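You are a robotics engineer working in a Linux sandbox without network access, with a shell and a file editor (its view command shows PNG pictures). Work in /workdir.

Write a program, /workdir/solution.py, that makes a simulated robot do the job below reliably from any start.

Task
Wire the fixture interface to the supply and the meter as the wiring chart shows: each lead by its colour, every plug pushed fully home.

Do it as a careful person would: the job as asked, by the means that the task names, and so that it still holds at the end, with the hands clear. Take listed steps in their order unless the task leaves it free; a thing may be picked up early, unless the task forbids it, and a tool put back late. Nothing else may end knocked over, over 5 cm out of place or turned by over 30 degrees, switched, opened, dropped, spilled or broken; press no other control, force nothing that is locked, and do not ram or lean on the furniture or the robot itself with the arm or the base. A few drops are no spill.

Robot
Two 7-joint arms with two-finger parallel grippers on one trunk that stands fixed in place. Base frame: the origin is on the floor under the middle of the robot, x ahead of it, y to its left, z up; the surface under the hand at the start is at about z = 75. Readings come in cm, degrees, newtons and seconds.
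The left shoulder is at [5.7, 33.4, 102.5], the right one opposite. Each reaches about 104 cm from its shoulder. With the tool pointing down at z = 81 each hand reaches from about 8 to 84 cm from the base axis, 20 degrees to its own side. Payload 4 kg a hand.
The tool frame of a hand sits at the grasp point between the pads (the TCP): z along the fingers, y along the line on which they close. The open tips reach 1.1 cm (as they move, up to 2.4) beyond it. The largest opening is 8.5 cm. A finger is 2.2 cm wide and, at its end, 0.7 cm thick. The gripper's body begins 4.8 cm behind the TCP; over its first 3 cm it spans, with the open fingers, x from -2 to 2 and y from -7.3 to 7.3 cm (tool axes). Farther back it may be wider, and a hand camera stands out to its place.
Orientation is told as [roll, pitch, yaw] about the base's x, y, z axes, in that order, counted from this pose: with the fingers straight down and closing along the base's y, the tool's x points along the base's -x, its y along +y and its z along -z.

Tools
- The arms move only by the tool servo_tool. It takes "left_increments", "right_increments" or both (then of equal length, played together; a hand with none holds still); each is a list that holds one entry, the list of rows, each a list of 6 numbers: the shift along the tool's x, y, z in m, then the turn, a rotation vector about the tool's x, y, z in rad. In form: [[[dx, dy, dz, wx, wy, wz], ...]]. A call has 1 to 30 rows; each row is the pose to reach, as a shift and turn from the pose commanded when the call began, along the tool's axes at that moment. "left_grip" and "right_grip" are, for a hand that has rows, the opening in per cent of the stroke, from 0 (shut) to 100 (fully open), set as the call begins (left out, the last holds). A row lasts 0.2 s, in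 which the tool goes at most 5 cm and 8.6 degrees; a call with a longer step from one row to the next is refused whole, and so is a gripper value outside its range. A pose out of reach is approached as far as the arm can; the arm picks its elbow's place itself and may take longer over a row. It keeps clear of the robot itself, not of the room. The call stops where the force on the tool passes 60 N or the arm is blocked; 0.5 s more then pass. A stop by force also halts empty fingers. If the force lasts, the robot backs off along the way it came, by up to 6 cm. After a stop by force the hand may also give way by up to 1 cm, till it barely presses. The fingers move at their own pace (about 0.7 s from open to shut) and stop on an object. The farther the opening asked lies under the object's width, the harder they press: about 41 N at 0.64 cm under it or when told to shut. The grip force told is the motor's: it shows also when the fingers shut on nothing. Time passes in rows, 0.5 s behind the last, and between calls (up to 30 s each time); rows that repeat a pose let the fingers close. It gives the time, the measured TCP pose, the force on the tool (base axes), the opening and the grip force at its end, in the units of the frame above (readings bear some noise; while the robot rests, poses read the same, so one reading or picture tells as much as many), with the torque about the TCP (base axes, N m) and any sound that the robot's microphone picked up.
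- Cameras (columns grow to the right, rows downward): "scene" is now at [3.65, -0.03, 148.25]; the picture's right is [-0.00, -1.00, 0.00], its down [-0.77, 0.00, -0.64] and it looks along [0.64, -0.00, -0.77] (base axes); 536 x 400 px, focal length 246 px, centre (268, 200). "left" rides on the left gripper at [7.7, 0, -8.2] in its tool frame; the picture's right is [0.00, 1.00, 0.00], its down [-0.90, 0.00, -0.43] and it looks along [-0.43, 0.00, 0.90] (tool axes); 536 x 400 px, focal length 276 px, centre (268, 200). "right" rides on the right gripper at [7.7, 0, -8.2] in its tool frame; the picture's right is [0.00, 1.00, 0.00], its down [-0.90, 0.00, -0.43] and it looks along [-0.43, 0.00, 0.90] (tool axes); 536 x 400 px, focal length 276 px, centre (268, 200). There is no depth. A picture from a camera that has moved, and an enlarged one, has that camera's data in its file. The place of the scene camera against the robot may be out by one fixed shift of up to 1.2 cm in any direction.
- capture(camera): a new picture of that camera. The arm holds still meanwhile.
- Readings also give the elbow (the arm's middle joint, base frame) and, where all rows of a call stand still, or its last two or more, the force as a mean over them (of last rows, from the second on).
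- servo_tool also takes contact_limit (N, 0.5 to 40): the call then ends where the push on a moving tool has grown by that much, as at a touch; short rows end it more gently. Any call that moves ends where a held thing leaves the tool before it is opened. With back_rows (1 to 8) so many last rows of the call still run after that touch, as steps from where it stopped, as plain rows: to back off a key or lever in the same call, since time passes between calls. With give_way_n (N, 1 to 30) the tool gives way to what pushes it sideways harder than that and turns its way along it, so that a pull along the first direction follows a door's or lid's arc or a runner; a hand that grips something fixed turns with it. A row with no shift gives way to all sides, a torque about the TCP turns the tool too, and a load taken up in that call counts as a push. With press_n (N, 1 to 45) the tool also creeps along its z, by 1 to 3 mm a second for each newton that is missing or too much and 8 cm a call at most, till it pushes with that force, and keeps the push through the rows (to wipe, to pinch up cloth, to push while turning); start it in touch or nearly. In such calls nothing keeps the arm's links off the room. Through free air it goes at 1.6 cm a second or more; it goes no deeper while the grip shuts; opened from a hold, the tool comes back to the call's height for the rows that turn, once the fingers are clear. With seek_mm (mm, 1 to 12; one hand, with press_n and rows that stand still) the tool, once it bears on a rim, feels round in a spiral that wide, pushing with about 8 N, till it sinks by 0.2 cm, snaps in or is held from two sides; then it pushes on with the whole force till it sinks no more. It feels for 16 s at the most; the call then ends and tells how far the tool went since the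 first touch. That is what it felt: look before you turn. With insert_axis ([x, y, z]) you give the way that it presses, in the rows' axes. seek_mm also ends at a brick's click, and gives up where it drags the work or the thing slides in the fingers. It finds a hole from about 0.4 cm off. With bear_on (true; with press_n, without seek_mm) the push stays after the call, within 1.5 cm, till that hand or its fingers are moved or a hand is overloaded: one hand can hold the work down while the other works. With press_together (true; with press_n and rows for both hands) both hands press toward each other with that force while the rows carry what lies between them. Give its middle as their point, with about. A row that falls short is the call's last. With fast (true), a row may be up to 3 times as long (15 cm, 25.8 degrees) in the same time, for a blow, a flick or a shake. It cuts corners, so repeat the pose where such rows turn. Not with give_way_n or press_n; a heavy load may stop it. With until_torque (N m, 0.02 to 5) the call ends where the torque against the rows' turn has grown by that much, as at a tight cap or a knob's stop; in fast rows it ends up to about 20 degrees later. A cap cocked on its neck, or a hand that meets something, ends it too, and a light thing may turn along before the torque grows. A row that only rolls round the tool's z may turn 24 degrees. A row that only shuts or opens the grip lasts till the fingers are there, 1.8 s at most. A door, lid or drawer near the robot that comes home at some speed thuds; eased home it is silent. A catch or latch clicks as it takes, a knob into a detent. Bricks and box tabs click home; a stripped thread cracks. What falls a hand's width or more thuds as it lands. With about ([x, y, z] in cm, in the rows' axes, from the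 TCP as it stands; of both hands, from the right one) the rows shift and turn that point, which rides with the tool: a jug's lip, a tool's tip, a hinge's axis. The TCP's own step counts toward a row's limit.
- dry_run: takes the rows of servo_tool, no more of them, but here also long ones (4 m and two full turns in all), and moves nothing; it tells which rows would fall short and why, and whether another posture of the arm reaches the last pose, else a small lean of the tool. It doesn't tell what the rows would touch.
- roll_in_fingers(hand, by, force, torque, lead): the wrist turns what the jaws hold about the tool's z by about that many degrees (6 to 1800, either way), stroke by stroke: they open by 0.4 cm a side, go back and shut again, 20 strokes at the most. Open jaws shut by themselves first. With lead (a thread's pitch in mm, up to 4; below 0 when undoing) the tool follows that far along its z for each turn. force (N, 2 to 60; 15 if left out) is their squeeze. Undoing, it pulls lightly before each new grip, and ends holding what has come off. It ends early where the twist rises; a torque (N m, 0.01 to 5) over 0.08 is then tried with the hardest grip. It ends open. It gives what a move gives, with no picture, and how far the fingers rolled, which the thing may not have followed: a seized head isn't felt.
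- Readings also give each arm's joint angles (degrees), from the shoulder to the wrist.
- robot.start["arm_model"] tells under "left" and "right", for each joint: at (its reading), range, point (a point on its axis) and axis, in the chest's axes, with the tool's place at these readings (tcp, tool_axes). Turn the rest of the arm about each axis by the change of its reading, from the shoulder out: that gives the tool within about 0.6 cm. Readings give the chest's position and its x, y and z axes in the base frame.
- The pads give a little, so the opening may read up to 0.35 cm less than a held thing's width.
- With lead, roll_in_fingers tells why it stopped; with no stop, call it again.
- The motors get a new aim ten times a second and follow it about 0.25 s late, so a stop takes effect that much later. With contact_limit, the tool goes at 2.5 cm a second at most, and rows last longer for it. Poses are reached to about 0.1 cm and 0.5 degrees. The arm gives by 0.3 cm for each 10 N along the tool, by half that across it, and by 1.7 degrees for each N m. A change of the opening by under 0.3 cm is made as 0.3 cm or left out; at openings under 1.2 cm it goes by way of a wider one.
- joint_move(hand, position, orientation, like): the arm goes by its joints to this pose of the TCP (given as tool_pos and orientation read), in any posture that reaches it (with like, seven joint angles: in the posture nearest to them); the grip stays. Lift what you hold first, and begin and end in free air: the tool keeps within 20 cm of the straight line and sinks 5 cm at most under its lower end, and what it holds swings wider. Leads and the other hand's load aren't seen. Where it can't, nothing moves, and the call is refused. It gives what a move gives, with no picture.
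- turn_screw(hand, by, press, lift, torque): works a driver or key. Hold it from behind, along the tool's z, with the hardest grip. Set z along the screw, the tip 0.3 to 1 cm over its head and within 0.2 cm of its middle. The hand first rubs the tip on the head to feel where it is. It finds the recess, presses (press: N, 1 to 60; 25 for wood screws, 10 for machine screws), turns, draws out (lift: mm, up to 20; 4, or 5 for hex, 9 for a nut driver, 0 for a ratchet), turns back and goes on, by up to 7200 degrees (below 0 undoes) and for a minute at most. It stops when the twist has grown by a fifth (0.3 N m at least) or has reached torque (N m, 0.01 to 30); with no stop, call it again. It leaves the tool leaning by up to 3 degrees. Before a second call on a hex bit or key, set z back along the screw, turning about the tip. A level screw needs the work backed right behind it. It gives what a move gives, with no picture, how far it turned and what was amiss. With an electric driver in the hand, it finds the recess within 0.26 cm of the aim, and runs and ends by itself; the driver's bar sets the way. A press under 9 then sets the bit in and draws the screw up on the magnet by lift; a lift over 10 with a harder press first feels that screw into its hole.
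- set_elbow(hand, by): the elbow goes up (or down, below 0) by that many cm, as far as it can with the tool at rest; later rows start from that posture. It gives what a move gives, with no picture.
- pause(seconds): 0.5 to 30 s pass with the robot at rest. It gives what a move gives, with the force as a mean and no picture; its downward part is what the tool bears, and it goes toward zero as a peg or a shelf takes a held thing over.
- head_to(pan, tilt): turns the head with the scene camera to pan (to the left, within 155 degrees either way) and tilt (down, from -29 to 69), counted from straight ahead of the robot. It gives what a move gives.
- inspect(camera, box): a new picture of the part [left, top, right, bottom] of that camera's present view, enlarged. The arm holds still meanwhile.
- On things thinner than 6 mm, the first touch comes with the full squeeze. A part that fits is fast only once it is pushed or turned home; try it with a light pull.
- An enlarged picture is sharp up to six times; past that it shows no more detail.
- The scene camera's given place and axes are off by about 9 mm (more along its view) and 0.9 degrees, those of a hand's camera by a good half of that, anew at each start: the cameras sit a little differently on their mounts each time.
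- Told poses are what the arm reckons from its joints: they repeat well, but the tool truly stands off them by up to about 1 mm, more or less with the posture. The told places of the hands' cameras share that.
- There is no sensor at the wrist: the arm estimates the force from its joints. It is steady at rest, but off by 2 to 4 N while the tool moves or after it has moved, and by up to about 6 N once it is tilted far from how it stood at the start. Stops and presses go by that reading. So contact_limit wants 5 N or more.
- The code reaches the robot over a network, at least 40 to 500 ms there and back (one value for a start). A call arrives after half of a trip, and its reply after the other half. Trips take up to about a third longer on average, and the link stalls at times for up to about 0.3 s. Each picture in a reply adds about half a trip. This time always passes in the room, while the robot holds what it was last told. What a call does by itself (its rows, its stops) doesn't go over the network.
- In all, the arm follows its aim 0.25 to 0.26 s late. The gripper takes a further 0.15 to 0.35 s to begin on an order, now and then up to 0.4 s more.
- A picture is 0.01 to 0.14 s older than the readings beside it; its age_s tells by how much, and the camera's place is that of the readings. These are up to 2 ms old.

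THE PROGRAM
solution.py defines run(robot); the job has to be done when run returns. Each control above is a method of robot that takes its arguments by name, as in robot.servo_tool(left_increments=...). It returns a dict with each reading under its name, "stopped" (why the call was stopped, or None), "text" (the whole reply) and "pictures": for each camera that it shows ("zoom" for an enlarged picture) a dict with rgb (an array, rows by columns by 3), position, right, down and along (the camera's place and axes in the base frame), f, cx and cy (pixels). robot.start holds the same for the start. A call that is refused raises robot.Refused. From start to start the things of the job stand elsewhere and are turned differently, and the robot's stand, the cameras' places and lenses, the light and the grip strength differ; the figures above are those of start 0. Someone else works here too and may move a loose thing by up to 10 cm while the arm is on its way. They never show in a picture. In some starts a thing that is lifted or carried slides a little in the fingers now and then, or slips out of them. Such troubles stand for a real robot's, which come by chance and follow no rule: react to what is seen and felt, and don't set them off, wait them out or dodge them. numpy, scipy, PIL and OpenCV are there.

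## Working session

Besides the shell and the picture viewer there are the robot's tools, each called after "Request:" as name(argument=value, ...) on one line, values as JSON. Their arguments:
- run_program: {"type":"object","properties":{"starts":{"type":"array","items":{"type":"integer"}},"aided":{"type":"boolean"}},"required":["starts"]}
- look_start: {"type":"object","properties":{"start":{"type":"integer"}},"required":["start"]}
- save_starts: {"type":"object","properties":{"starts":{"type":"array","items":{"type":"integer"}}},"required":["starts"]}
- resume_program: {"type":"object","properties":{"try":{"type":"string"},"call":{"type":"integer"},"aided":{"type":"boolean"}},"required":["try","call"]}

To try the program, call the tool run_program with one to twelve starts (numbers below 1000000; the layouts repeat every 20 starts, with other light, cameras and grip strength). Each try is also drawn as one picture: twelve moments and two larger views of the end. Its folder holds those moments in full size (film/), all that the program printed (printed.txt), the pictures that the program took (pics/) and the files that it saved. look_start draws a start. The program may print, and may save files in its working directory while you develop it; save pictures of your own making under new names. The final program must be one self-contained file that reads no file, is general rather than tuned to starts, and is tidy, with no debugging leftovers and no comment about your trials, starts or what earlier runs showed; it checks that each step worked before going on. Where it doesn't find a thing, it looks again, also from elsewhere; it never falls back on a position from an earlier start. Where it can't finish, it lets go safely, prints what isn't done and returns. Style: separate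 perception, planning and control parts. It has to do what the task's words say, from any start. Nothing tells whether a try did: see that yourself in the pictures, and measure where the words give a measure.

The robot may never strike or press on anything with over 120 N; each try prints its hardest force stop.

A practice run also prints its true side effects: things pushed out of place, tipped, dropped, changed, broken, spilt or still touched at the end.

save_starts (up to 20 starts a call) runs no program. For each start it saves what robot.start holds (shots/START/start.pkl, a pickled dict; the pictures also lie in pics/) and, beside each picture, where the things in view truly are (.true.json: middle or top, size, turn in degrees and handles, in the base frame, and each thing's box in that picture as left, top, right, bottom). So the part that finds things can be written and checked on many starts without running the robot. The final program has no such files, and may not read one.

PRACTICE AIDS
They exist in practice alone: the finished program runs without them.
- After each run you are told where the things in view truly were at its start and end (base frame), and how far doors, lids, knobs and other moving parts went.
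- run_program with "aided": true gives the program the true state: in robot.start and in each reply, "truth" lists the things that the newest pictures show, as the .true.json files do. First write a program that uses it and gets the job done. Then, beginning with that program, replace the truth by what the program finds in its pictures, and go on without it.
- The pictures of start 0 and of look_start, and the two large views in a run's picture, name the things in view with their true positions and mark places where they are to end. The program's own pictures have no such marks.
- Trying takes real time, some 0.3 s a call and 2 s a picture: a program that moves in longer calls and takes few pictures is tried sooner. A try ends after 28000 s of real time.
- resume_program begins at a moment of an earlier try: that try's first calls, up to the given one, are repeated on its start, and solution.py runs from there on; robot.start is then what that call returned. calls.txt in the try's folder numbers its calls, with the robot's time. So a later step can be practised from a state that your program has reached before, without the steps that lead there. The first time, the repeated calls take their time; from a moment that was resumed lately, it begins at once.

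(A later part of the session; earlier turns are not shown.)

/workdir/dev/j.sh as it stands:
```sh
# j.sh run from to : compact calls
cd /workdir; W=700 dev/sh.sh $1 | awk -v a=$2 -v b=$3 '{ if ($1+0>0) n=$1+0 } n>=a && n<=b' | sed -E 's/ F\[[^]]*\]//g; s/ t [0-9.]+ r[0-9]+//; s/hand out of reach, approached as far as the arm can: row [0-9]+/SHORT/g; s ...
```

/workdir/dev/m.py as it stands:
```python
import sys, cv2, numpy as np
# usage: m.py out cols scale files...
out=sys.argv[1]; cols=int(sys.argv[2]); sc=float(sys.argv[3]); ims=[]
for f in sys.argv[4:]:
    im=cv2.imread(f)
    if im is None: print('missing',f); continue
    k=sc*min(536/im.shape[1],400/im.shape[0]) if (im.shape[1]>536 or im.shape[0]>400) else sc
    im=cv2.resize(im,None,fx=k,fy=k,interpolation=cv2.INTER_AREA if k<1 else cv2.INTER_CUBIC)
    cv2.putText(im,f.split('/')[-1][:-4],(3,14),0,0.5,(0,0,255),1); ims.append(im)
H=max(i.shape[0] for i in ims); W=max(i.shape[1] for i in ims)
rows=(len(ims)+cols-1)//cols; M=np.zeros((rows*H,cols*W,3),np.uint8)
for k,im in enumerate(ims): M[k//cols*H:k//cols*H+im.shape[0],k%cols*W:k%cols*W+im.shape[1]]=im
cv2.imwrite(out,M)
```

Request:
run_program(starts=[38,39,52,53,54,55,57,43,47,56,45,46])

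```text
start 38: the program ran to its end; ended at 821 s after 466 calls; force stops 0; side effects: none; picture: runs/042_start38/film.png
truly, at the start (base frame, cm): yellow patch lead middle [63.9, 30.1, 75.3]; yellow patch plug middle [60.9, 21.7, 75.6], turned 174.0 degrees; yellow patch plug middle [65.0, 21.3, 75.6], turned 174.0 degrees; red patch lead middle [44.2, 32.3, 75.3]; red patch plug middle [44.8, 23.4, 75.6], turned -162.0 degrees; red patch plug middle [48.8, 24.6, 75.6], turned -162.0 degrees; orange patch lead middle [75.0, 36.2, 75.3]; orange patch plug middle [69.8, 28.9, 75.6], turned 159.0 degrees; orange patch plug middle [73.8, 27.4, 75.6], turned 159.0 degrees; black patch lead middle [55.5, 31.6, 75.3]; black patch plug middle [53.5, 22.9, 75.6], turned -180.0 degrees; black patch plug middle [57.7, 22.9, 75.6], turned 180.0 degrees; blue patch lead middle [64.0, -37.4, 75.4]; blue patch plug middle [62.6, -28.8, 75.6], turned -4.0 degrees; blue patch plug middle [66.3, -28.6, 75.6], turned -2.0 degrees; green patch lead middle [43.2, -35.6, 75.3]
truly, at the end (base frame, cm): yellow patch lead middle [62.0, 7.1, 87.0]; yellow patch plug middle [66.5, 13.1, 80.9], turned 0.0 degrees; yellow patch plug middle [54.5, 7.5, 80.9], turned 90.0 degrees; red patch lead middle [60.3, 11.9, 88.4]; red patch plug middle [54.5, 14.3, 80.9], turned 91.0 degrees; red patch plug middle [66.5, 9.7, 80.9], turned -1.0 degrees; orange patch lead middle [62.5, 0.0, 85.4]; orange patch plug middle [66.5, 6.3, 80.9], turned 0.0 degrees; orange patch plug middle [54.5, 0.7, 80.9], turned 89.0 degrees; black patch lead middle [59.3, 3.4, 85.2]; black patch plug middle [66.5, 2.9, 80.9], turned -1.0 degrees; black patch plug middle [54.5, 10.9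, 80.9], turned 88.0 degrees; blue patch lead middle [59.3, -4.0, 86.1]; blue patch plug middle [64.4, -6.9, 80.9], turned 180.0 degrees; blue patch plug middle [54.5, -9.5, 80.9], turned 90.0 degrees; green patch lead middle [59.4, -5.5, 88.7]
All leads are in and home.

start 39: the program ran to its end; ended at 1166 s after 560 calls; force stops 0; side effects: none; picture: runs/042_start39/film.png
truly, at the start (base frame, cm): yellow patch lead middle [64.8, 28.2, 75.4]; yellow patch plug middle [67.0, 19.7, 75.6], turned -150.0 degrees; yellow patch plug middle [70.8, 21.4, 75.6], turned -151.0 degrees; red patch lead middle [53.5, 27.6, 75.3]; red patch plug middle [48.7, 20.1, 75.6], turned 161.0 degrees; red patch plug middle [52.7, 18.7, 75.6], turned 161.0 degrees; orange patch lead middle [74.4, 31.0, 75.3]; orange patch plug middle [76.7, 22.4, 75.6], turned -151.0 degrees; orange patch plug middle [80.4, 24.4, 75.6], turned -151.0 degrees; black patch lead middle [59.0, 31.1, 75.3]; black patch plug middle [58.4, 21.7, 75.6], turned -174.0 degrees; black patch plug middle [61.8, 23.4, 75.7], turned -179.0 degrees; blue patch lead middle [71.4, -38.8, 75.3]; blue patch plug middle [68.2, -30.5, 75.6], turned 7.0 degrees; blue patch plug middle [72.4, -29.9, 75.6], turned 7.0 degrees; green patch lead middle [47.7, -39.7, 75.3]
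truly, at the end (base frame, cm): yellow patch lead middle [65.2, 4.9, 88.6]; yellow patch plug middle [59.5, 2.5, 80.9], turned 91.0 degrees; yellow patch plug middle [71.5, 8.1, 80.9], turned -1.0 degrees; red patch lead middle [64.9, 3.1, 85.9]; red patch plug middle [71.5, 4.7, 80.9], turned -1.0 degrees; red patch plug middle [59.5, 9.3, 80.9], turned 89.0 degrees; orange patch lead middle [65.2, -1.9, 88.6]; orange patch plug middle [59.5, -4.3, 80.9], turned 91.0 degrees; orange patch plug middle [71.5, 1.3, 80.9], turned 0.0 degrees; black patch lead middle [64.2, -1.6, 85.4]; black patch plug middle [71.5, -2.1, 80.9], turned 0.0 degrees; black patch plug middle [59.5, 5.9, 80.9], turned 89.0 degrees; blue patch lead middle [64.3, -8.7, 86.0]; blue patch plug middle [69.7, -11.4, 80.9], turned 178.0 degrees; blue patch plug middle [59.5, -14.5, 80.9], turned 90.0 degrees; green patch lead middle [64.3, -10.5, 88.7]
white lead: the fingers didn't close on the plug
All leads are in and home.

start 52: the program ran to its end; ended at 821 s after 440 calls; force stops 0; side effects: none; picture: runs/042_start52/film.png
truly, at the start (base frame, cm): yellow patch lead middle [62.6, 28.8, 75.3]; yellow patch plug middle [62.0, 19.9, 75.6], turned -170.0 degrees; yellow patch plug middle [66.1, 20.6, 75.6], turned -170.0 degrees; red patch lead middle [41.8, 29.5, 75.3]; red patch plug middle [43.5, 20.8, 75.6], turned -156.0 degrees; red patch plug middle [47.3, 22.5, 75.6], turned -156.0 degrees; orange patch lead middle [72.7, 27.8, 75.3]; orange patch plug middle [70.7, 19.1, 75.6], turned -179.0 degrees; orange patch plug middle [74.9, 19.2, 75.6], turned -179.0 degrees; black patch lead middle [54.3, 25.8, 75.3]; black patch plug middle [53.9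, 16.9, 75.6], turned -169.0 degrees; black patch plug middle [58.0, 17.7, 75.6], turned -169.0 degrees; blue patch lead middle [62.9, -38.7, 75.3]; blue patch plug middle [61.5, -29.9, 75.6], turned -5.0 degrees; blue patch plug middle [65.7, -30.2, 75.6], turned -5.0 degrees; green patch lead middle [46.1, -36.1, 75.3]
truly, at the end (base frame, cm): yellow patch lead middle [59.7, 6.0, 88.6]; yellow patch plug middle [54.5, 2.5, 80.9], turned 91.0 degrees; yellow patch plug middle [66.0, 9.8, 80.9], turned -8.0 degrees; red patch lead middle [59.7, 8.1, 88.6]; red patch plug middle [54.5, 9.3, 80.9], turned 91.0 degrees; red patch plug middle [65.6, 6.5, 80.9], turned -9.0 degrees; orange patch lead middle [61.6, -3.4, 87.3]; orange patch plug middle [65.2, 3.1, 80.9], turned -7.0 degrees; orange patch plug middle [54.5, -4.3, 80.9], turned 90.0 degrees; black patch lead middle [59.5, 2.3, 88.8]; black patch plug middle [54.5, 5.9, 80.9], turned 179.0 degrees; black patch plug middle [64.8, -0.3, 80.9], turned -8.0 degrees; blue patch lead middle [59.8, -12.3, 88.6]; blue patch plug middle [54.5, -14.5, 80.9], turned 0.0 degrees; blue patch plug middle [65.9, -11.3, 80.9], turned -180.0 degrees; green patch lead middle [59.9, -11.1, 88.8]
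All leads are in and home.

start 53: the program ran to its end; ended at 802 s after 460 calls; force stops 0; side effects: none; picture: runs/042_start53/film.png
truly, at the start (base frame, cm): yellow patch lead middle [59.6, 31.3, 75.3]; yellow patch plug middle [56.4, 23.0, 75.6], turned 173.0 degrees; yellow patch plug middle [60.6, 22.5, 75.6], turned 173.0 degrees; red patch lead middle [40.2, 27.0, 75.3]; red patch plug middle [40.8, 18.1, 75.6], turned -162.0 degrees; red patch plug middle [44.8, 19.4, 75.6], turned -162.0 degrees; orange patch lead middle [72.3, 29.8, 75.3]; orange patch plug middle [67.6, 22.2, 75.6], turned 162.0 degrees; orange patch plug middle [71.6, 20.9, 75.6], turned 162.0 degrees; black patch lead middle [50.3, 25.2, 75.3]; black patch plug middle [48.7, 16.4, 75.6], turned -177.0 degrees; black patch plug middle [52.9, 16.6, 75.6], turned -177.0 degrees; blue patch lead middle [58.3, -39.9, 75.3]; blue patch plug middle [56.2, -31.2, 75.6], turned 0.0 degrees; blue patch plug middle [60.4, -31.2, 75.6], turned 0.0 degrees; green patch lead middle [37.2, -38.8, 75.3]
truly, at the end (base frame, cm): yellow patch lead middle [57.2, 2.3, 87.0]; yellow patch plug middle [61.9, 8.3, 80.9], turned -1.0 degrees; yellow patch plug middle [49.5, 2.5, 80.9], turned 90.0 degrees; red patch lead middle [55.6, 7.1, 88.4]; red patch plug middle [49.5, 9.3, 80.9], turned 90.0 degrees; red patch plug middle [61.9, 4.9, 80.9], turned -1.0 degrees; orange patch lead middle [57.3, -4.6, 86.8]; orange patch plug middle [61.9, 1.5, 80.9], turned -1.0 degrees; orange patch plug middle [49.5, -4.3, 80.9], turned 90.0 degrees; black patch lead middle [55.4, 1.6, 88.4]; black patch plug middle [49.5, 5.9, 80.9], turned 179.0 degrees; black patch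 plug middle [61.8, -1.9, 80.9], turned -1.0 degrees; blue patch lead middle [54.5, -12.2, 88.8]; blue patch plug middle [49.5, -14.5, 80.9], turned 0.0 degrees; blue patch plug middle [60.5, -11.3, 80.9], turned -173.0 degrees; green patch lead middle [55.0, -10.8, 88.8]
All leads are in and home.

start 54: the program ran to its end; ended at 814 s after 450 calls; force stops 0; side effects: none; picture: runs/042_start54/film.png
truly, at the start (base frame, cm): yellow patch lead middle [62.1, 36.1, 75.3]; yellow patch plug middle [58.1, 28.1, 75.6], turned 167.0 degrees; yellow patch plug middle [62.1, 27.2, 75.6], turned 167.0 degrees; red patch lead middle [36.5, 32.3, 75.3]; red patch plug middle [38.5, 23.6, 75.6], turned -153.0 degrees; red patch plug middle [42.3, 25.5, 75.6], turned -153.0 degrees; orange patch lead middle [69.5, 35.7, 75.3]; orange patch plug middle [66.0, 27.5, 75.6], turned 171.0 degrees; orange patch plug middle [70.1, 26.8, 75.6], turned 171.0 degrees; black patch lead middle [53.1, 35.4, 75.3]; black patch plug middle [49.1, 27.4, 75.6], turned 167.0 degrees; black patch plug middle [53.2, 26.5, 75.6], turned 167.0 degrees; blue patch lead middle [59.7, -37.1, 75.3]; blue patch plug middle [56.0, -28.9, 75.6], turned 10.0 degrees; blue patch plug middle [60.1, -28.2, 75.6], turned 10.0 degrees; green patch lead middle [39.2, -25.8, 75.3]
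truly, at the end (base frame, cm): yellow patch lead middle [55.4, 10.0, 88.6]; yellow patch plug middle [49.5, 7.5, 80.9], turned 90.0 degrees; yellow patch plug middle [61.8, 13.3, 80.9], turned -2.0 degrees; red patch lead middle [55.4, 12.0, 88.4]; red patch plug middle [49.5, 14.3, 80.9], turned 90.0 degrees; red patch plug middle [61.7, 9.9, 80.9], turned -3.0 degrees; orange patch lead middle [57.1, 0.4, 86.9]; orange patch plug middle [61.7, 6.5, 80.9], turned -2.0 degrees; orange patch plug middle [49.5, 0.7, 80.9], turned 90.0 degrees; black patch lead middle [55.3, 6.5, 88.4]; black patch plug middle [49.5, 10.9, 80.9], turned 179.0 degrees; black patch plug middle [61.6, 3.1, 80.9], turned -2.0 degrees; blue patch lead middle [54.0, -7.3, 89.0]; blue patch plug middle [49.5, -9.5, 80.9], turned 1.0 degrees; blue patch plug middle [59.0, -6.2, 80.9], turned -178.0 degrees; green patch lead middle [56.1, -3.4, 87.6]
All leads are in and home.

start 55: the program ran to its end; ended at 1258 s after 783 calls; force stops 0; side effects: none; picture: runs/042_start55/film.png
truly, at the start (base frame, cm): yellow patch lead middle [56.5, 37.5, 75.3]; yellow patch plug middle [51.8, 29.9, 75.6], turned 162.0 degrees; yellow patch plug middle [55.8, 28.6, 75.6], turned 162.0 degrees; red patch lead middle [37.4, 31.1, 75.3]; red patch plug middle [32.9, 23.4, 75.6], turned 163.0 degrees; red patch plug middle [36.9, 22.2, 75.6], turned 163.0 degrees; orange patch lead middle [65.8, 40.5, 75.3]; orange patch plug middle [63.2, 32.0, 75.6], turned 177.0 degrees; orange patch plug middle [67.4, 31.8, 75.6], turned 177.0 degrees; black patch lead middle [43.3, 37.5, 75.3]; black patch plug middle [41.6, 28.7, 75.6], turned -177.0 degrees; black patch plug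 middle [45.8, 28.9, 75.6], turned -177.0 degrees; blue patch lead middle [56.8, -33.3, 75.3]; blue patch plug middle [52.7, -25.4, 75.6], turned 14.0 degrees; blue patch plug middle [56.7, -24.4, 75.6], turned 14.0 degrees; green patch lead middle [33.2, -27.5, 75.3]
truly, at the end (base frame, cm): yellow patch lead middle [49.8, 16.4, 88.5]; yellow patch plug middle [44.5, 12.5, 80.9], turned 90.0 degrees; yellow patch plug middle [56.3, 20.2, 80.9], turned -7.0 degrees; red patch lead middle [50.6, 19.1, 88.0]; red patch plug middle [44.5, 19.3, 80.9], turned 92.0 degrees; red patch plug middle [55.9, 16.8, 80.9], turned -7.0 degrees; orange patch lead middle [52.2, 6.5, 86.5]; orange patch plug middle [55.5, 13.4, 80.9], turned -7.0 degrees; orange patch plug middle [44.5, 5.7, 80.9], turned 90.0 degrees; black patch lead middle [49.7, 12.7, 88.9]; black patch plug middle [44.5, 15.9, 80.9], turned 179.0 degrees; black patch plug middle [55.1, 10.1, 80.9], turned -9.0 degrees; blue patch lead middle [49.1, -2.3, 88.8]; blue patch plug middle [44.5, -4.5, 80.9], turned 89.0 degrees; blue patch plug middle [54.3, -1.3, 80.9], turned -179.0 degrees; green patch lead middle [51.6, 1.5, 87.4]
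white lead: the other plug isn't seen to hang at rest
white lead: the other plug isn't seen to hang at rest
white lead: the other plug isn't seen to hang at rest
white lead: the hanging plug isn't where it was seen
white lead: the fingers didn't close on the plug
All leads are in and home.

start 57: the program ran to its end; ended at 1200 s after 642 calls; force stops 0; side effects: none; picture: runs/042_start57/film.png
truly, at the start (base frame, cm): yellow patch lead middle [57.8, 26.5, 75.3]; yellow patch plug middle [56.7, 17.6, 75.6], turned -174.0 degrees; yellow patch plug middle [60.8, 18.1, 75.6], turned -174.0 degrees; red patch lead middle [39.6, 20.5, 75.3]; red patch plug middle [37.4, 11.9, 75.6], turned 180.0 degrees; red patch plug middle [41.6, 11.8, 75.6], turned 179.0 degrees; orange patch lead middle [65.1, 24.7, 75.3]; orange patch plug middle [65.7, 15.7, 75.6], turned -163.0 degrees; orange patch plug middle [69.7, 17.0, 75.6], turned -163.0 degrees; black patch lead middle [47.0, 24.9, 75.3]; black patch plug middle [45.3, 16.2, 75.6], turned -178.0 degrees; black patch plug middle [49.5, 16.3, 75.6], turned -178.0 degrees; blue patch lead middle [56.9, -44.3, 75.3]; blue patch plug middle [56.9, -35.3, 75.6], turned -14.0 degrees; blue patch plug middle [60.9, -36.4, 75.6], turned -14.0 degrees; green patch lead middle [40.6, -41.4, 75.3]
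truly, at the end (base frame, cm): yellow patch lead middle [57.0, -1.6, 87.0]; yellow patch plug middle [60.9, 5.0, 80.9], turned -2.0 degrees; yellow patch plug middle [49.5, -2.5, 80.9], turned 89.0 degrees; red patch lead middle [54.8, 2.7, 88.7]; red patch plug middle [49.5, 4.3, 80.9], turned 91.0 degrees; red patch plug middle [60.8, 1.6, 80.9], turned -2.0 degrees; orange patch lead middle [57.0, -8.4, 87.1]; orange patch plug middle [60.7, -1.8, 80.9], turned -2.0 degrees; orange patch plug middle [49.5, -9.3, 80.9], turned 90.0 degrees; black patch lead middle [54.9, -2.4, 88.5]; black patch plug middle [49.5, 0.9, 80.9], turned 91.0 degrees; black patch plug middle [60.6, -5.2, 80.9], turned -2.0 degrees; blue patch lead middle [54.2, -16.2, 88.6]; blue patch plug middle [49.5, -19.5, 80.9], turned 90.0 degrees; blue patch plug middle [59.6, -14.1, 80.9], turned 179.0 degrees; green patch lead middle [54.3, -13.9, 88.8]
white lead: the fingers didn't close on the plug
white lead: a move was stopped: stopped in row 3 (left hand): the arm was blocked (hand on the other arm); the commanded pose is now the measured one
white lead: a move was stopped: stopped in row 3 (left hand): the arm was blocked (hand on the other arm); the commanded pose is now the measured one
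All leads are in and home.

start 43: the program ran to its end; ended at 803 s after 448 calls; force stops 0; side effects: none; picture: runs/042_start43/film.png
truly, at the start (base frame, cm): yellow patch lead middle [63.3, 26.2, 75.3]; yellow patch plug middle [60.7, 17.7, 75.6], turned 177.0 degrees; yellow patch plug middle [64.8, 17.4, 75.6], turned 177.0 degrees; red patch lead middle [45.8, 21.0, 75.3]; red patch plug middle [43.2, 12.5, 75.6], turned 177.0 degrees; red patch plug middle [47.4, 12.2, 75.6], turned 177.0 degrees; orange patch lead middle [68.8, 30.1, 75.3]; orange patch plug middle [69.4, 21.1, 75.6], turned -162.0 degrees; orange patch plug middle [73.4, 22.4, 75.6], turned -162.0 degrees; black patch lead middle [53.1, 30.0, 75.3]; black patch plug middle [52.8, 21.1, 75.6], turned -169.0 degrees; black patch plug middle [56.9, 21.9, 75.6], turned -169.0 degrees; blue patch lead middle [66.6, -40.9, 75.3]; blue patch plug middle [61.4, -33.6, 75.6], turned 22.0 degrees; blue patch plug middle [65.3, -32.0, 75.6], turned 22.0 degrees; green patch lead middle [40.8, -38.8, 75.3]
truly, at the end (base frame, cm): yellow patch lead middle [61.6, 3.7, 87.5]; yellow patch plug middle [65.3, 10.1, 80.9], turned 0.0 degrees; yellow patch plug middle [54.5, 2.5, 80.9], turned 90.0 degrees; red patch lead middle [59.5, 7.5, 88.9]; red patch plug middle [65.3, 6.7, 80.9], turned -1.0 degrees; orange patch lead middle [59.7, -1.1, 88.6]; orange patch plug middle [54.5, -4.3, 80.9], turned 91.0 degrees; orange patch plug middle [65.3, 3.3, 80.9], turned -1.0 degrees; black patch lead middle [59.5, 2.5, 88.7]; black patch plug middle [54.5, 5.9, 80.9], turned 179.0 degrees; black patch plug middle [65.2, -0.1, 80.9], turned -1.0 degrees; blue patch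 lead middle [60.0, -8.4, 85.7]; blue patch plug middle [66.6, -10.1, 80.9], turned -180.0 degrees; blue patch plug middle [54.5, -14.5, 80.9], turned 91.0 degrees; green patch lead middle [60.2, -10.2, 88.8]; green patch plug middle [54.5, -7.7, 80.9], turned 0.0 degrees
All leads are in and home.

start 47: the program ran to its end; ended at 796 s after 453 calls; force stops 0; side effects: none; picture: runs/042_start47/film.png
truly, at the start (base frame, cm): yellow patch lead middle [68.8, 26.7, 75.3]; yellow patch plug middle [66.2, 18.2, 75.6], turned 176.0 degrees; yellow patch plug middle [70.4, 17.9, 75.6], turned 176.0 degrees; red patch lead middle [56.0, 24.6, 75.3]; red patch plug middle [50.7, 17.5, 75.6], turned 156.0 degrees; red patch plug middle [54.5, 15.8, 75.6], turned 159.0 degrees; orange patch lead middle [80.0, 25.2, 75.3]; orange patch plug middle [76.8, 16.9, 75.6], turned 173.0 degrees; orange patch plug middle [81.0, 16.4, 75.6], turned 173.0 degrees; black patch lead middle [61.0, 20.0, 75.3]; black patch plug middle [59.1, 11.3, 75.6], turned -179.0 degrees; black patch plug middle [63.3, 11.4, 75.6], turned -179.0 degrees; blue patch lead middle [71.8, -46.1, 75.3]; blue patch plug middle [67.8, -38.0, 75.6], turned 12.0 degrees; blue patch plug middle [71.9, -37.1, 75.6], turned 12.0 degrees; green patch lead middle [49.3, -33.5, 75.3]
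truly, at the end (base frame, cm): yellow patch lead middle [65.8, -1.2, 88.0]; yellow patch plug middle [70.1, 4.9, 80.9], turned -2.0 degrees; yellow patch plug middle [59.5, -2.5, 80.9], turned 89.0 degrees; red patch lead middle [64.5, -1.3, 86.0]; red patch plug middle [70.0, 1.5, 80.9], turned -2.0 degrees; red patch plug middle [59.5, 4.3, 80.9], turned 90.0 degrees; orange patch lead middle [66.7, -8.3, 87.3]; orange patch plug middle [69.9, -1.9, 80.9], turned -2.0 degrees; orange patch plug middle [59.5, -9.3, 80.9], turned 89.0 degrees; black patch lead middle [64.0, -4.7, 87.9]; black patch plug middle [59.5, 0.9, 80.9], turned 180.0 degrees; black patch plug middle [69.8, -5.3, 80.9], turned -3.0 degrees; blue patch lead middle [63.9, -14.2, 88.1]; blue patch plug middle [69.8, -14.0, 80.9], turned 177.0 degrees; blue patch plug middle [59.5, -19.5, 80.9], turned 91.0 degrees; green patch lead middle [66.1, -12.2, 87.8]
All leads are in and home.

start 56: the program ran to its end; ended at 866 s after 484 calls; force stops 0; side effects: none; picture: runs/042_start56/film.png
truly, at the start (base frame, cm): yellow patch lead middle [55.7, 36.3, 75.3]; yellow patch plug middle [53.6, 27.6, 75.6], turned -180.0 degrees; yellow patch plug middle [57.8, 27.6, 75.6], turned -180.0 degrees; red patch lead middle [33.7, 37.2, 75.3]; red patch plug middle [34.0, 28.3, 75.6], turned -164.0 degrees; red patch plug middle [38.1, 29.4, 75.6], turned -164.0 degrees; orange patch lead middle [65.2, 38.0, 75.3]; orange patch plug middle [63.8, 29.2, 75.6], turned -175.0 degrees; orange patch plug middle [68.0, 29.5, 75.6], turned -175.0 degrees; black patch lead middle [47.3, 36.0, 75.3]; black patch plug middle [44.0, 27.7, 75.6], turned 171.0 degrees; black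 patch plug middle [48.1, 27.0, 75.6], turned 171.0 degrees; blue patch lead middle [55.2, -29.0, 75.3]; blue patch plug middle [51.3, -20.9, 75.6], turned 12.0 degrees; blue patch plug middle [55.4, -20.1, 75.6], turned 12.0 degrees; green patch lead middle [34.2, -28.7, 75.3]
truly, at the end (base frame, cm): yellow patch lead middle [51.9, 12.8, 87.1]; yellow patch plug middle [55.6, 19.1, 80.9], turned 4.0 degrees; yellow patch plug middle [44.5, 12.5, 80.9], turned 90.0 degrees; red patch lead middle [50.0, 17.2, 88.6]; red patch plug middle [44.5, 19.3, 80.9], turned 90.0 degrees; red patch plug middle [56.0, 15.7, 80.9], turned 4.0 degrees; orange patch lead middle [52.2, 6.0, 86.9]; orange patch plug middle [56.2, 12.4, 80.9], turned 5.0 degrees; orange patch plug middle [44.5, 5.7, 80.9], turned 90.0 degrees; black patch lead middle [50.2, 12.0, 88.5]; black patch plug middle [44.5, 15.9, 80.9], turned 179.0 degrees; black patch plug middle [56.5, 9.0, 80.9], turned 3.0 degrees; blue patch lead middle [49.4, -2.1, 88.7]; blue patch plug middle [44.5, -4.5, 80.9], turned 90.0 degrees; blue patch plug middle [55.0, -1.3, 80.9], turned 178.0 degrees; green patch lead middle [47.6, -3.9, 85.9]
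All leads are in and home.

start 45: the program ran to its end; ended at 899 s after 454 calls; force stops 0; side effects: none; picture: runs/042_start45/film.png
truly, at the start (base frame, cm): yellow patch lead middle [55.5, 31.8, 75.3]; yellow patch plug middle [51.5, 23.8, 75.6], turned 167.0 degrees; yellow patch plug middle [55.6, 22.9, 75.6], turned 167.0 degrees; red patch lead middle [39.7, 31.8, 75.3]; red patch plug middle [36.0, 23.7, 75.6], turned 169.0 degrees; red patch plug middle [40.1, 22.9, 75.6], turned 169.0 degrees; orange patch lead middle [61.7, 27.3, 75.3]; orange patch plug middle [64.1, 18.7, 75.6], turned -150.0 degrees; orange patch plug middle [67.7, 20.7, 75.6], turned -150.0 degrees; black patch lead middle [45.5, 31.3, 75.3]; black patch plug middle [43.7, 22.5, 75.6], turned -178.0 degrees; black patch plug middle [47.9, 22.7, 75.6], turned -178.0 degrees; blue patch lead middle [52.3, -39.6, 75.3]; blue patch plug middle [51.2, -30.7, 75.6], turned -7.0 degrees; blue patch plug middle [55.4, -31.2, 75.6], turned -7.0 degrees; green patch lead middle [32.4, -41.9, 75.3]
truly, at the end (base frame, cm): yellow patch lead middle [50.1, 4.9, 88.6]; yellow patch plug middle [44.5, 2.5, 80.9], turned 91.0 degrees; yellow patch plug middle [55.9, 8.6, 80.9], turned 6.0 degrees; red patch lead middle [50.8, 8.1, 88.1]; red patch plug middle [44.5, 9.3, 80.9], turned 91.0 degrees; red patch plug middle [56.3, 5.2, 80.9], turned 6.0 degrees; orange patch lead middle [52.3, -4.3, 86.9]; orange patch plug middle [56.7, 1.9, 80.9], turned 6.0 degrees; orange patch plug middle [44.5, -4.3, 80.9], turned 90.0 degrees; black patch lead middle [50.5, 1.6, 88.4]; black patch plug middle [44.5, 5.9, 80.9], turned 179.0 degrees; black patch plug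 middle [57.1, -1.5, 80.9], turned 5.0 degrees; blue patch lead middle [49.8, -12.2, 88.7]; blue patch plug middle [44.5, -14.5, 80.9], turned 1.0 degrees; blue patch plug middle [55.9, -10.5, 80.9], turned 175.0 degrees; green patch lead middle [49.9, -9.9, 88.7]
All leads are in and home.

start 46: the program ran to its end; ended at 2621 s after 1414 calls; force stops 0; side effects: none; picture: runs/042_start46/film.png
truly, at the start (base frame, cm): yellow patch lead middle [66.4, 41.0, 75.3]; yellow patch plug middle [67.3, 32.1, 75.6], turned -160.0 degrees; yellow patch plug middle [71.3, 33.6, 75.6], turned -160.0 degrees; red patch lead middle [54.5, 40.0, 75.3]; red patch plug middle [51.0, 31.8, 75.6], turned 171.0 degrees; red patch plug middle [55.1, 31.1, 75.6], turned 171.0 degrees; orange patch lead middle [79.7, 37.3, 75.3]; orange patch plug middle [76.3, 29.1, 75.6], turned 172.0 degrees; orange patch plug middle [80.5, 28.4, 75.6], turned 172.0 degrees; black patch lead middle [60.1, 37.1, 75.3]; black patch plug middle [58.8, 28.2, 75.6], turned -176.0 degrees; black patch plug middle [63.0, 28.6, 75.6], turned -176.0 degrees; blue patch lead middle [68.8, -30.5, 75.3]; blue patch plug middle [68.1, -21.5, 75.6], turned -9.0 degrees; blue patch plug middle [72.2, -22.2, 75.6], turned -9.0 degrees; green patch lead middle [51.0, -33.2, 75.3]
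truly, at the end (base frame, cm): yellow patch lead middle [64.2, 16.0, 88.7]; yellow patch plug middle [59.5, 12.5, 80.9], turned 92.0 degrees; yellow patch plug middle [69.7, 20.2, 80.9], turned -1.0 degrees; red patch lead middle [63.9, 17.2, 88.6]; red patch plug middle [59.5, 19.3, 80.9], turned 91.0 degrees; red patch plug middle [69.7, 16.8, 80.9], turned -1.0 degrees; orange patch lead middle [66.4, 6.9, 87.5]; orange patch plug middle [69.7, 13.4, 80.9], turned 1.0 degrees; orange patch plug middle [59.5, 5.7, 80.9], turned 89.0 degrees; black patch lead middle [64.4, 12.4, 88.8]; black patch plug middle [59.5, 15.9, 80.9], turned 180.0 degrees; black patch plug middle [69.7, 10.0, 80.9], turned -1.0 degrees; blue patch lead middle [64.1, -1.3, 88.8]; blue patch plug middle [59.5, -4.5, 80.9], turned 0.0 degrees; blue patch plug middle [69.7, 0.3, 80.9], turned -174.0 degrees; green patch lead middle [64.4, 0.1, 89.0]
white lead: the hanging plug isn't where it was seen
white lead: the hanging plug isn't where it was seen
white lead: the fingers didn't close on the plug
white lead: the hanging plug isn't where it was seen
white lead: the hanging plug isn't where it was seen
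white lead: the hanging plug isn't where it was seen
white lead: the hanging plug isn't where it was seen
white lead: the hanging plug isn't where it was seen
white lead: the hanging plug isn't where it was seen
white lead: the hanging plug isn't where it was seen
white lead: the hanging plug isn't where it was seen
white lead: the hanging plug isn't where it was seen
All leads are in and home.
```

```bash
cd /workdir; cp solution.py tmp/sol_042.py; python dev/sum.py runs/042_*
```

```text
== 042_start38 | bla l38 r37 P P | ora pick('0', '46', '12') l45! LET_HANGl l33 r38 P P | red pick('0', '46', '0') l44 r39 P P | yel l38 r38 P P | blu r39 l39 P P | gre pick('0', '46', '0') r44 l37 P P | whi r38 l38 P P | pur r38 l42 P P  FINAL done 8 not home []  grip 31 elbows 13 short 0 t ('820.6', '810')
== 042_start39 | bla l38 r38 P P | ora l38 r38 P P | red l38 r37 P P | yel l38 r38 P P | blu r38 l38 P PNOSNAP z0.43q.74 ROCKT | gre r38 l39 P P | whi pick('0', '15', '-12') LET_HANGr <the fingers didn't close on the plug> REGROUP r28 l35 P P | pur r41 l38 P P  FINAL done 8 not home []  grip 26 elbows 14 short 0 t ('1166.2', '1112')
== 042_start43 | bla l38 r42 P P | ora l38 r36 P P | red l38 r39 P P | yel l38 r38 P P | blu r38 l38 P P | gre pick('0', '46', '6') r45 l44 P P | whi r38 l38 P P | pur r38 l51 P P  FINAL done 8 not home []  grip 34 elbows 16 short 0 t ('802.8', '783')
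== 042_start45 | bla l38 r40 P P | ora l39 r37 P P | red l46 r37 P P | yel l38 r37 P P | blu r39 l41 P P | gre pick('0', '46', '6') r46 l39 P P | whi r38 l38 P P | pur r38 l37 P P  FINAL done 8 not home []  grip 26 elbows 13 short 0 t ('897.6', '842')
== 042_start46 | bla l39 r38 P P | ora pick('0', '46', '12') l45 r37 P P | red l39 r37 P P | yel l39 r39 P P | blu r38 l41 P P | gre r38 l41 P P | whi pick('0', '15', '-12') LET_HANGr <the hanging plug isn't where it was seen> REGROUP <the hanging plug isn't where it was seen> REGROUP <the fingers didn't close on the plug> REGROUP LAY_DOWN <the hanging plug isn't where it was seen> REGROUP <the hanging plug isn't where it was seen> REGROUP <the hanging plug isn't where it was seen> REGROUP <the hanging plug isn't where it was seen> REGROUP <the hanging plug isn't where it was seen> REGROUP LAY_DOWN <the hanging plug isn't where it was seen> REGROUP <the hanging plug isn't where it was seen> REGROUP <the hanging plug isn't where it was seen>  | pur r38 l36 P P  FINAL done 8 not home []  grip 34 elbows 20 short 2 t ('2619.7', '2487')
== 042_start47 | bla l38 r39 P(0.38) P | ora pick('0', '46', '6') l45 r37 P P | red l39 r37 P P | yel l38 r37 P P | blu pick('0', '46', '0') r44 l38 P P | gre r39 l37 P P | whi pick('0', '46', '0') r45 l38 P P | pur r38 l34 P P  FINAL done 8 not home []  grip 41 elbows 14 short 1 t ('795.7', '793')
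== 042_start52 | bla l39 r39 P P | ora l38 r37 P P | red pick('0', '46', '-6') l44 r41 P P | yel l39 r40 P P | blu r38 l43 P P | gre r38 l37 P P | whi r39 l38w1.72 P P | pur r39 l37 P P  FINAL done 8 not home []  grip 26 elbows 15 short 0 t ('820.6', '767')
== 042_start53 | bla l38 r41 P P | ora l39 r38 P P | red pick('0', '46', '-6') l47 r35 P P | yel l38 r38 P P | blu r38 l40 P P | gre pick('0', '52', '6') r38 l39 P P | whi r38 l38 P P | pur r38 l38 P P  FINAL done 8 not home []  grip 27 elbows 15 short 0 t ('801.9', '798')
== 042_start54 | bla l39q.75 r39 P P | ora l38 r38 P P | red pick('0', '46', '12') l37 r42 P P | yel l42 r37 P P | blu r38 l42 P P | gre pick('0', '46', '6') r44 l38 P P | whi r41 l38 P P | pur r38 l42 P P  FINAL done 8 not home []  grip 43 elbows 15 short 0 t ('813.6', '801')
== 042_start55 | bla l39 r39 P P | ora l38 r37 P P | red l38 r34 P P | yel l38 r34 P P | blu r39 l36 P P | gre pick('0', '52', '-6') LET_HANGr r39 l38 P P | whi <the other plug isn't seen to hang at rest> REGROUP <the other plug isn't seen to hang at rest> REGROUP <the other plug isn't seen to hang at rest> REGROUP r7!q.71 LET_HANGr LAY_DOWN <the hanging plug isn't where it was seen> REGROUP <the fingers didn't close on the plug> REGROUP r46q.70 l41 P P zNoneq.43 | pur r39 l42 P P  FINAL done 8 not home []  grip 32 elbows 16 short 2 t ('1257.5', '1222')
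== 042_start56 | bla l39 r40 P P | ora l38 r37 P P | red pick('0', '46', '-6') l42 r42 P P | yel l38 r38 P P | blu r39 l41 P P | gre pick('0', '46', '-12') r44! LET_HANGr r38 l35 P P | whi r39 l37 P P | pur r41 l37w1.72 P P z-0.17q.65  FINAL done 8 not home []  grip 36 elbows 11 short 0 t ('865.7', '863')
== 042_start57 | bla l38 r35 P P | ora l38 r37 P P | red pick('0', '46', '0') l45 r39 P P | yel l38 r38 P P | blu r39 l36 P P | gre r39 l37 P P | whi pick('0', '0', '0') LET_HANGr <the fingers didn't close on the plug> REGROUP <a move was stopped: stopped in row 3 (left hand): the arm was blocked > REGROUP <a move was stopped: stopped in row 3 (left hand): the arm was blocked > REGROUP LAY_DOWN LET_HANGl r29 l36 P P | pur r39 l38 P P  FINAL done 8 not home []  grip 29 elbows 30 short 12 t ('1199.5', '1200')
```

```bash
cd /workdir; cat dev/k.sh; r=runs/042_start46; n=$(grep -n ">> white pick_up" $r/log.txt | head -1 | cut -d: -f1); tail -n +$n $r/log.txt | grep -E "^>>|FIT|HOLD|SETBACK|PICKS|PIC " | cut -c1-190 | head -90
```

```text
# k.sh run from to : steps, fits and holds only
cd /workdir; W=150 dev/j.sh $1 $2 $3 | grep -vE "pause|^[0-9]+ (servo|set_e|DRY|joint)|TRACK|AIMERR|see_protrusion|find_seated|>> .* (watch_hanging|search|measure_hold|push_home|come_over)" | awk '/find_hanging/{h=$0; n++; next} {if(h){print h" x"n; h=""; n=0}; print}'
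>> white pick_up
>> white search
339 PIC 339_white_search_scene
   FIT find_lying white q0.98 [ 85.55 -18.97  75.68] tilt 90.0 az 105  cpu 2.0
   FIT find_lying white q0.97 [ 81.49 -19.97  75.68] tilt 89.7 az 103  cpu 2.0
   FIT find_lying white q0.12 [ 61.07 -13.86  75.68] tilt 90.3 az -163  cpu 2.0
   PICKS [0. 0.] [(array([ 81.49, -19.97]), Pick(turn=0, pitch=15, roll=-12)), (array([ 81.49, -19.97]), Pick(turn=0, pitch=0, roll=-12))]
343 PIC 343_white_pickup_right
   FIT find_resting white q0.82 [ 81.48 -20.06  75.69] tilt 90.1 az 104  cpu 0.2
345 PIC 345_white_pickup_right
   FIT find_resting white q0.85 [ 81.46 -20.06  75.69] tilt 89.9 az 104  cpu 0.2
   HOLD right [-0.16 -0.04  2.58] slant 74.8 w 1.4 ready False
>> white catch left
>> white hoist right 
>> white watch_hanging left
356 PIC 356_white_watchhanging_left
   FIT find_hanging white q1.00 [ 54.27 -20.15  86.56] tilt 1.4 az -25  cpu 0.1
358 PIC 358_white_watchhanging_left
   FIT find_hanging white q1.00 [ 54.02 -19.93  86.85] tilt 3.2 az -26  cpu 0.1
360 PIC 360_white_watchhanging_left
   FIT find_hanging white q1.00 [ 54.02 -19.92  86.87] tilt 3.2 az -26  cpu 0.1
362 PIC 362_white_catch_left
   FIT fit_hanging white q0.85 [ 54.19 -20.08  86.67] tilt 2.7 az 64  cpu 0.4
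   HOLD left [-0.07 -0.01  2.07] slant 38.4 w 1.28 ready True
>> white let_hang right
>> white catch right
>> white hoist left 
>> white watch_hanging right
373 PIC 373_white_watchhanging_right
   FIT find_hanging white q0.56 [ 58.11 -15.05  86.32] tilt 29.7 az -179  cpu 2.0
375 PIC 375_white_watchhanging_right
   FIT find_hanging white q0.68 [ 58.78 -21.24  88.1 ] tilt 45.8 az 111  cpu 1.7
377 PIC 377_white_watchhanging_right
   FIT find_hanging white q0.48 [ 52.14 -28.42  88.38] tilt 0.1 az -36  cpu 1.6
379 PIC 379_white_watchhanging_right
   FIT find_hanging white q0.70 [ 58.85 -21.39  88.2 ] tilt 45.9 az 111  cpu 1.7
381 PIC 381_white_watchhanging_right
   FIT find_hanging white q0.68 [ 57.8  -18.67  85.51] tilt 45.4 az 180  cpu 1.7
383 PIC 383_white_watchhanging_right
   FIT find_hanging white q0.67 [ 57.83 -18.79  85.63] tilt 45.6 az 178  cpu 1.9
385 PIC 385_white_watchhanging_right
   FIT find_hanging white q0.63 [ 58.06 -19.39  86.16] tilt 45.1 az 179  cpu 1.9
>> white hoist left 
>> white watch_hanging right
388 PIC 388_white_watchhanging_right
   FIT find_hanging white q0.69 [ 58.84 -21.29  88.12] tilt 45.8 az 111  cpu 1.5
390 PIC 390_white_watchhanging_right
   FIT find_hanging white q0.68 [ 58.85 -21.3   88.14] tilt 45.8 az 112  cpu 1.5
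392 PIC 392_white_watchhanging_right
   FIT find_hanging white q0.59 [ 46.59 -21.94  88.59] tilt 31.0 az 138  cpu 1.7
394 PIC 394_white_watchhanging_right
   FIT find_hanging white q0.61 [ 46.91 -22.22  88.85] tilt 30.9 az 139  cpu 1.6
396 PIC 396_white_watchhanging_right
   FIT find_hanging white q0.61 [ 46.5  -21.85  88.5 ] tilt 30.0 az 140  cpu 1.9
>> white hoist left 
>> white watch_hanging right
401 PIC 401_white_watchhanging_right
   FIT find_hanging white q0.52 [ 50.62 -27.22  86.02] tilt 1.0 az 52  cpu 1.6
403 PIC 403_white_watchhanging_right
   FIT find_hanging white q0.92 [ 63.46 -20.67  83.3 ] tilt 10.4 az 16  cpu 0.3
405 PIC 405_white_watchhanging_right
   FIT find_hanging white q0.50 [ 50.8  -27.35  86.28] tilt 1.4 az 52  cpu 1.8
407 PIC 407_white_watchhanging_right
   FIT find_hanging white q0.59 [ 63.76 -28.53  96.82] tilt 31.2 az -83  cpu 1.6
409 PIC 409_white_watchhanging_right
   FIT find_hanging white q0.51 [ 50.81 -27.36  86.31] tilt 1.3 az 52  cpu 1.8
411 PIC 411_white_watchhanging_right
   FIT find_hanging white q0.91 [ 63.46 -20.69  83.31] tilt 10.3 az 16  cpu 0.3
413 PIC 413_white_watchhanging_right
   FIT find_hanging white q0.85 [ 46.16 -16.23  88.85] tilt 29.7 az 101  cpu 1.8
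415 PIC 415_white_watchhanging_right
   FIT find_hanging white q0.91 [ 63.46 -20.66  83.28] tilt 10.3 az 16  cpu 0.4
417 PIC 417_white_watchhanging_right
   FIT find_hanging white q0.52 [ 50.7  -27.28  86.11] tilt 1.2 az 52  cpu 1.4
420 PIC 420_white_watchhanging_right
   FIT find_hanging white q0.71 [ 62.98 -21.05  83.96] tilt 13.8 az 20  cpu 1.2
422 PIC 422_white_watchhanging_right
   FIT find_hanging white q0.71 [ 62.97 -21.06  83.96] tilt 13.8 az 19  cpu 1.4
424 PIC 424_white_watchhanging_right
   FIT find_hanging white q0.71 [ 62.98 -21.04  83.95] tilt 13.9 az 19  cpu 1.3
>> white hoist left 
>> white watch_hanging right
429 PIC 429_white_watchhanging_right
   FIT find_hanging white q0.52 [ 50.56 -27.26  85.93] tilt 0.3 az 54  cpu 1.9
431 PIC 431_white_watchhanging_right
   FIT find_hanging white q0.51 [ 50.37 -27.13  85.63] tilt 0.4 az 53  cpu 1.4
433 PIC 433_white_watchhanging_right
   FIT find_hanging white q0.82 [ 46.51 -17.15  88.18] tilt 29.9 az 92  cpu 1.6
435 PIC 435_white_watchhanging_right
   FIT find_hanging white q0.50 [ 50.66 -27.33  86.08] tilt 0.7 az 53  cpu 1.5
```

```bash
cd /workdir; r=runs/042_start46; python dev/m.py tmp/a.png 3 1 $r/373_*.png $r/379_*.png $r/381_*.png $r/392_*.png $r/403_*.png $r/413_*.png; cat tmp/lib.py; cat tmp/t18.py tmp/t19.py
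```

```text
import sys,pickle,time,glob,json,os
for f in sorted(glob.glob('/workdir/parts/p*.py')): exec(open(f).read())
np.set_printoptions(suppress=True,precision=2,linewidth=200)
def load(f):
    f=f[:-4] if f[-4]=='.' else f
    d=pickle.load(open(f+'.pkl','rb'))
    if 'rgb' not in d['pic']: d['pic']['rgb']=cv2.imread(f+'.png')[...,::-1]
    return d
def draw(view,plug,hiding=(),centre=None,half=3.5,size=300,text=''):
    c=view.project(plug.at if centre is None else centre); r=half/view.pixel_size(plug.at); k=size/(2*r)
    M=np.array([[k,0,size/2-k*c[0]],[0,k,size/2-k*c[1]]]); im=cv2.warpAffine(view.rgb,M,(size,size),flags=cv2.INTER_CUBIC).clip(0,255).astype(np.uint8)[...,::-1].copy()
    p,n,parts=outline(plug,view,hiding)
    for u in view.project(p): cv2.circle(im,tuple(int(round(x*16)) for x in M@np.r_[u,1]),20,(255,0,255) ,-1,cv2.LINE_AA,4)
    cv2.putText(im,text,(2,12),0,0.42,(0,255,255),1); return im
def sheet(ims,cols,out='/workdir/tmp/a.png'):
    ims=ims+[ims[0]*0]*(-len(ims)%cols); cv2.imwrite(out,np.vstack([np.hstack(ims[i:i+cols]) for i in range(0,len(ims),cols)]))
def tool_of(read,h): return Pose(np.array(read[h+'_tool_pos']),Rotation.from_euler('xyz',read[h+'_orientation'],degrees=True).as_matrix()*[-1,1,-1])
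def start_of(run): return pickle.load(open(f"/workdir/shots/{int(run.split('start')[1].split('/')[0])%20}/start.pkl",'rb'))
def view_of(d,faults,links):
    c=d['camera']; return View(d['pic'],faults[c],*(() if c=='scene' else (links[c].twists(np.array(d['read'][c+'_joint angles'])),)))
def calib(run):
    st=start_of(run); links={h:Linkage(st,h) for h in('left','right')}
    mounts,rr=pickle.load(open(run+'/survey.pk','rb')); rows={k:Row(m,h,c) for k,m,h,c in rr}
    if len(mounts['left'])==13: return rows,mounts,links
    F={c:np.r_[m,np.zeros(7)] for c,m in mounts.items()}; sight=[]
    for f in sorted(glob.glob(run+'/0[0-2]*__*.pkl'))[1:]:
        d=load(f); v=view_of(d,F,links); i,p=match_sockets(v,all_sockets(rows),1.0)
        if len(i)>=8: sight.append((d['camera'],v,i,p))
    t=time.time(); rows,F,miss=adjust(rows,F,sight); print(run,'adjust %.1fs miss %.3f'%(time.time()-t,miss),[(r.middle,round(float(r.heading),2)) for r in rows.values()])
    return rows,F,links
def true_tool(d,h,F,links): return ORIGIN.nudged(F[h][6:]@links[h].twists(np.array(d['read'][h+'_joint angles']))).carrying(tool_of(d['read'],h))
def angle_between(a,b): return float(np.degrees(np.arccos(np.clip(unit(a)@unit(b),-1,1))))
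import sys
src=open('/workdir/tmp/lib.py').read()
if sys.argv[1]=='old': src=src.replace('/workdir/parts/','/workdir/tmp/parts_v4/')
exec(src); import re
COL=sys.argv[2]
def job(run):
    rows,F,links=calib(run); b=Bench(rows,chart_frame(rows)); out=[]; L=open(run+'/log.txt').read().split('\n')
    side=1 if COL in('black','orange','red','yellow') else -1
    fs=sorted(glob.glob(run+f'/*_{COL}_*.pkl'),key=lambda f:int(os.path.basename(f).split('_')[0])); n=0
    for i,f in enumerate(fs):
        k,c,stage=os.path.basename(f).split('_')[:3]; d=load(f); v=view_of(d,F,links); cam=d['camera']
        nxt=L[[j for j,l in enumerate(L) if l.startswith(f'{int(k)} PIC')][0]+1]
        m=re.search(r'\[([^]]*)\] tilt (\S+) az (\S+)',nxt); at=m and np.array(m[1].split(),float)
        fing=cam!='scene' and finger_blocks(true_tool(d,cam,F,links),d['read'][cam+'_width'])
        if stage=='search': r=[s for s in find_lying(v,c,b.height) if b.open_to(v,s.pose.at)][:3]
        elif stage=='pickup' and m: r=[find_resting(v,c,Pose(at+[.3,.2,0],axes_from(level(float(m[3])+4),UP)),b.height,fing)]
        elif stage=='watchhanging':
            n+=1
            if n>4 and n%6: continue
            r=[find_hanging(v,c,b.hanging_place(side),*([fing] if sys.argv[1]=='new' else []))]; last=(v,r[0])
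        elif stage=='catch':
            va=view_of(load(fs[i-1]),F,links); p=find_hanging(va,c,b.hanging_place(side),*([()] if sys.argv[1]=='new' else [])).pose
            if p is None: continue
            r=[fit_hanging([va,v],c,p.at+np.outer(np.linspace(-2.4,2.4,7),unit(p.at-va.at)),fing)]
        elif stage=='measurehold' and m:
            r=[find_held([view_of(load(fs[i-1]),F,links),v],c,true_tool(d,cam,F,links),d['read'][cam+'_width'],Pose(*d['extra']['holds'][cam]))]
        elif stage=='seeprotrusion' and m:
            S=all_sockets(rows); r=[find_seated(v,c,S[np.argmin(np.linalg.norm(S-at,axis=1))],stance_angles(true_tool(d,cam,F,links))[0],fing)]
        else: continue
        out.append(((run[-2:],k,stage),[(s.quality,s.pose) for s in r]))
    for f in sorted(glob.glob(run+'/*_final_scene.pkl')):
        v=view_of(load(f),F,links)
        for box,k in dict(white=(('meter',2),('interface',9)),black=(('supply',3),('interface',1)))[COL]:
            so=rows[box].sockets()[k]
            if np.linalg.norm(v.project(rows[box].middle+UP)-v.centre*0-v.size/2)<25:
                s=find_seated(v,COL,so,rows[box].heading); out.append(((run[-2:],os.path.basename(f)[:3]+box,'final'),[(s.quality,s.pose)]))
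    return [(k,[(q,p and p.at,p and p.axes) for q,p in r]) for k,r in out]
cv2.setNumThreads(1)
pickle.dump(dict(sum(map(job,sorted(glob.glob('/workdir/runs/032_*'))),[])),open(f'/workdir/tmp/t18{sys.argv[1]}.pk','wb'))
import pickle,numpy as np,collections
np.set_printoptions(suppress=True,precision=2,linewidth=200)
A,B=(pickle.load(open(f'/workdir/tmp/t18{x}.pk','rb')) for x in('old','new')); S=collections.defaultdict(list)
for k in A:
    if k not in B: print('missing',k); continue
    a,b=A[k],B[k]
    if k[2]=='search': print(k,np.array([x[0] for x in a]),np.array([x[0] for x in b])); continue
    a,b=a[0],b[0]
    d=9 if a[1] is None or b[1] is None else np.linalg.norm(a[1]-b[1]); S[k[2]].append((a[0],b[0],d))
    if d>(.08 if k[2] in('measurehold','seeprotrusion') else .3) or b[0]<.6: print(k,'%.2f %.2f'%(a[0],b[0]),a[1],b[1],*['%.0f'%np.degrees(np.arccos(-x[2][2,2])) for x in(a,b) if x[1] is not None])
for s,v in S.items(): v=np.array(v); print(s,len(v),'old',np.percentile(v[:,0],[0,10,50]),'new',np.percentile(v[:,1],[0,10,50]),'shift',np.median(v[:,2]).round(3))
```

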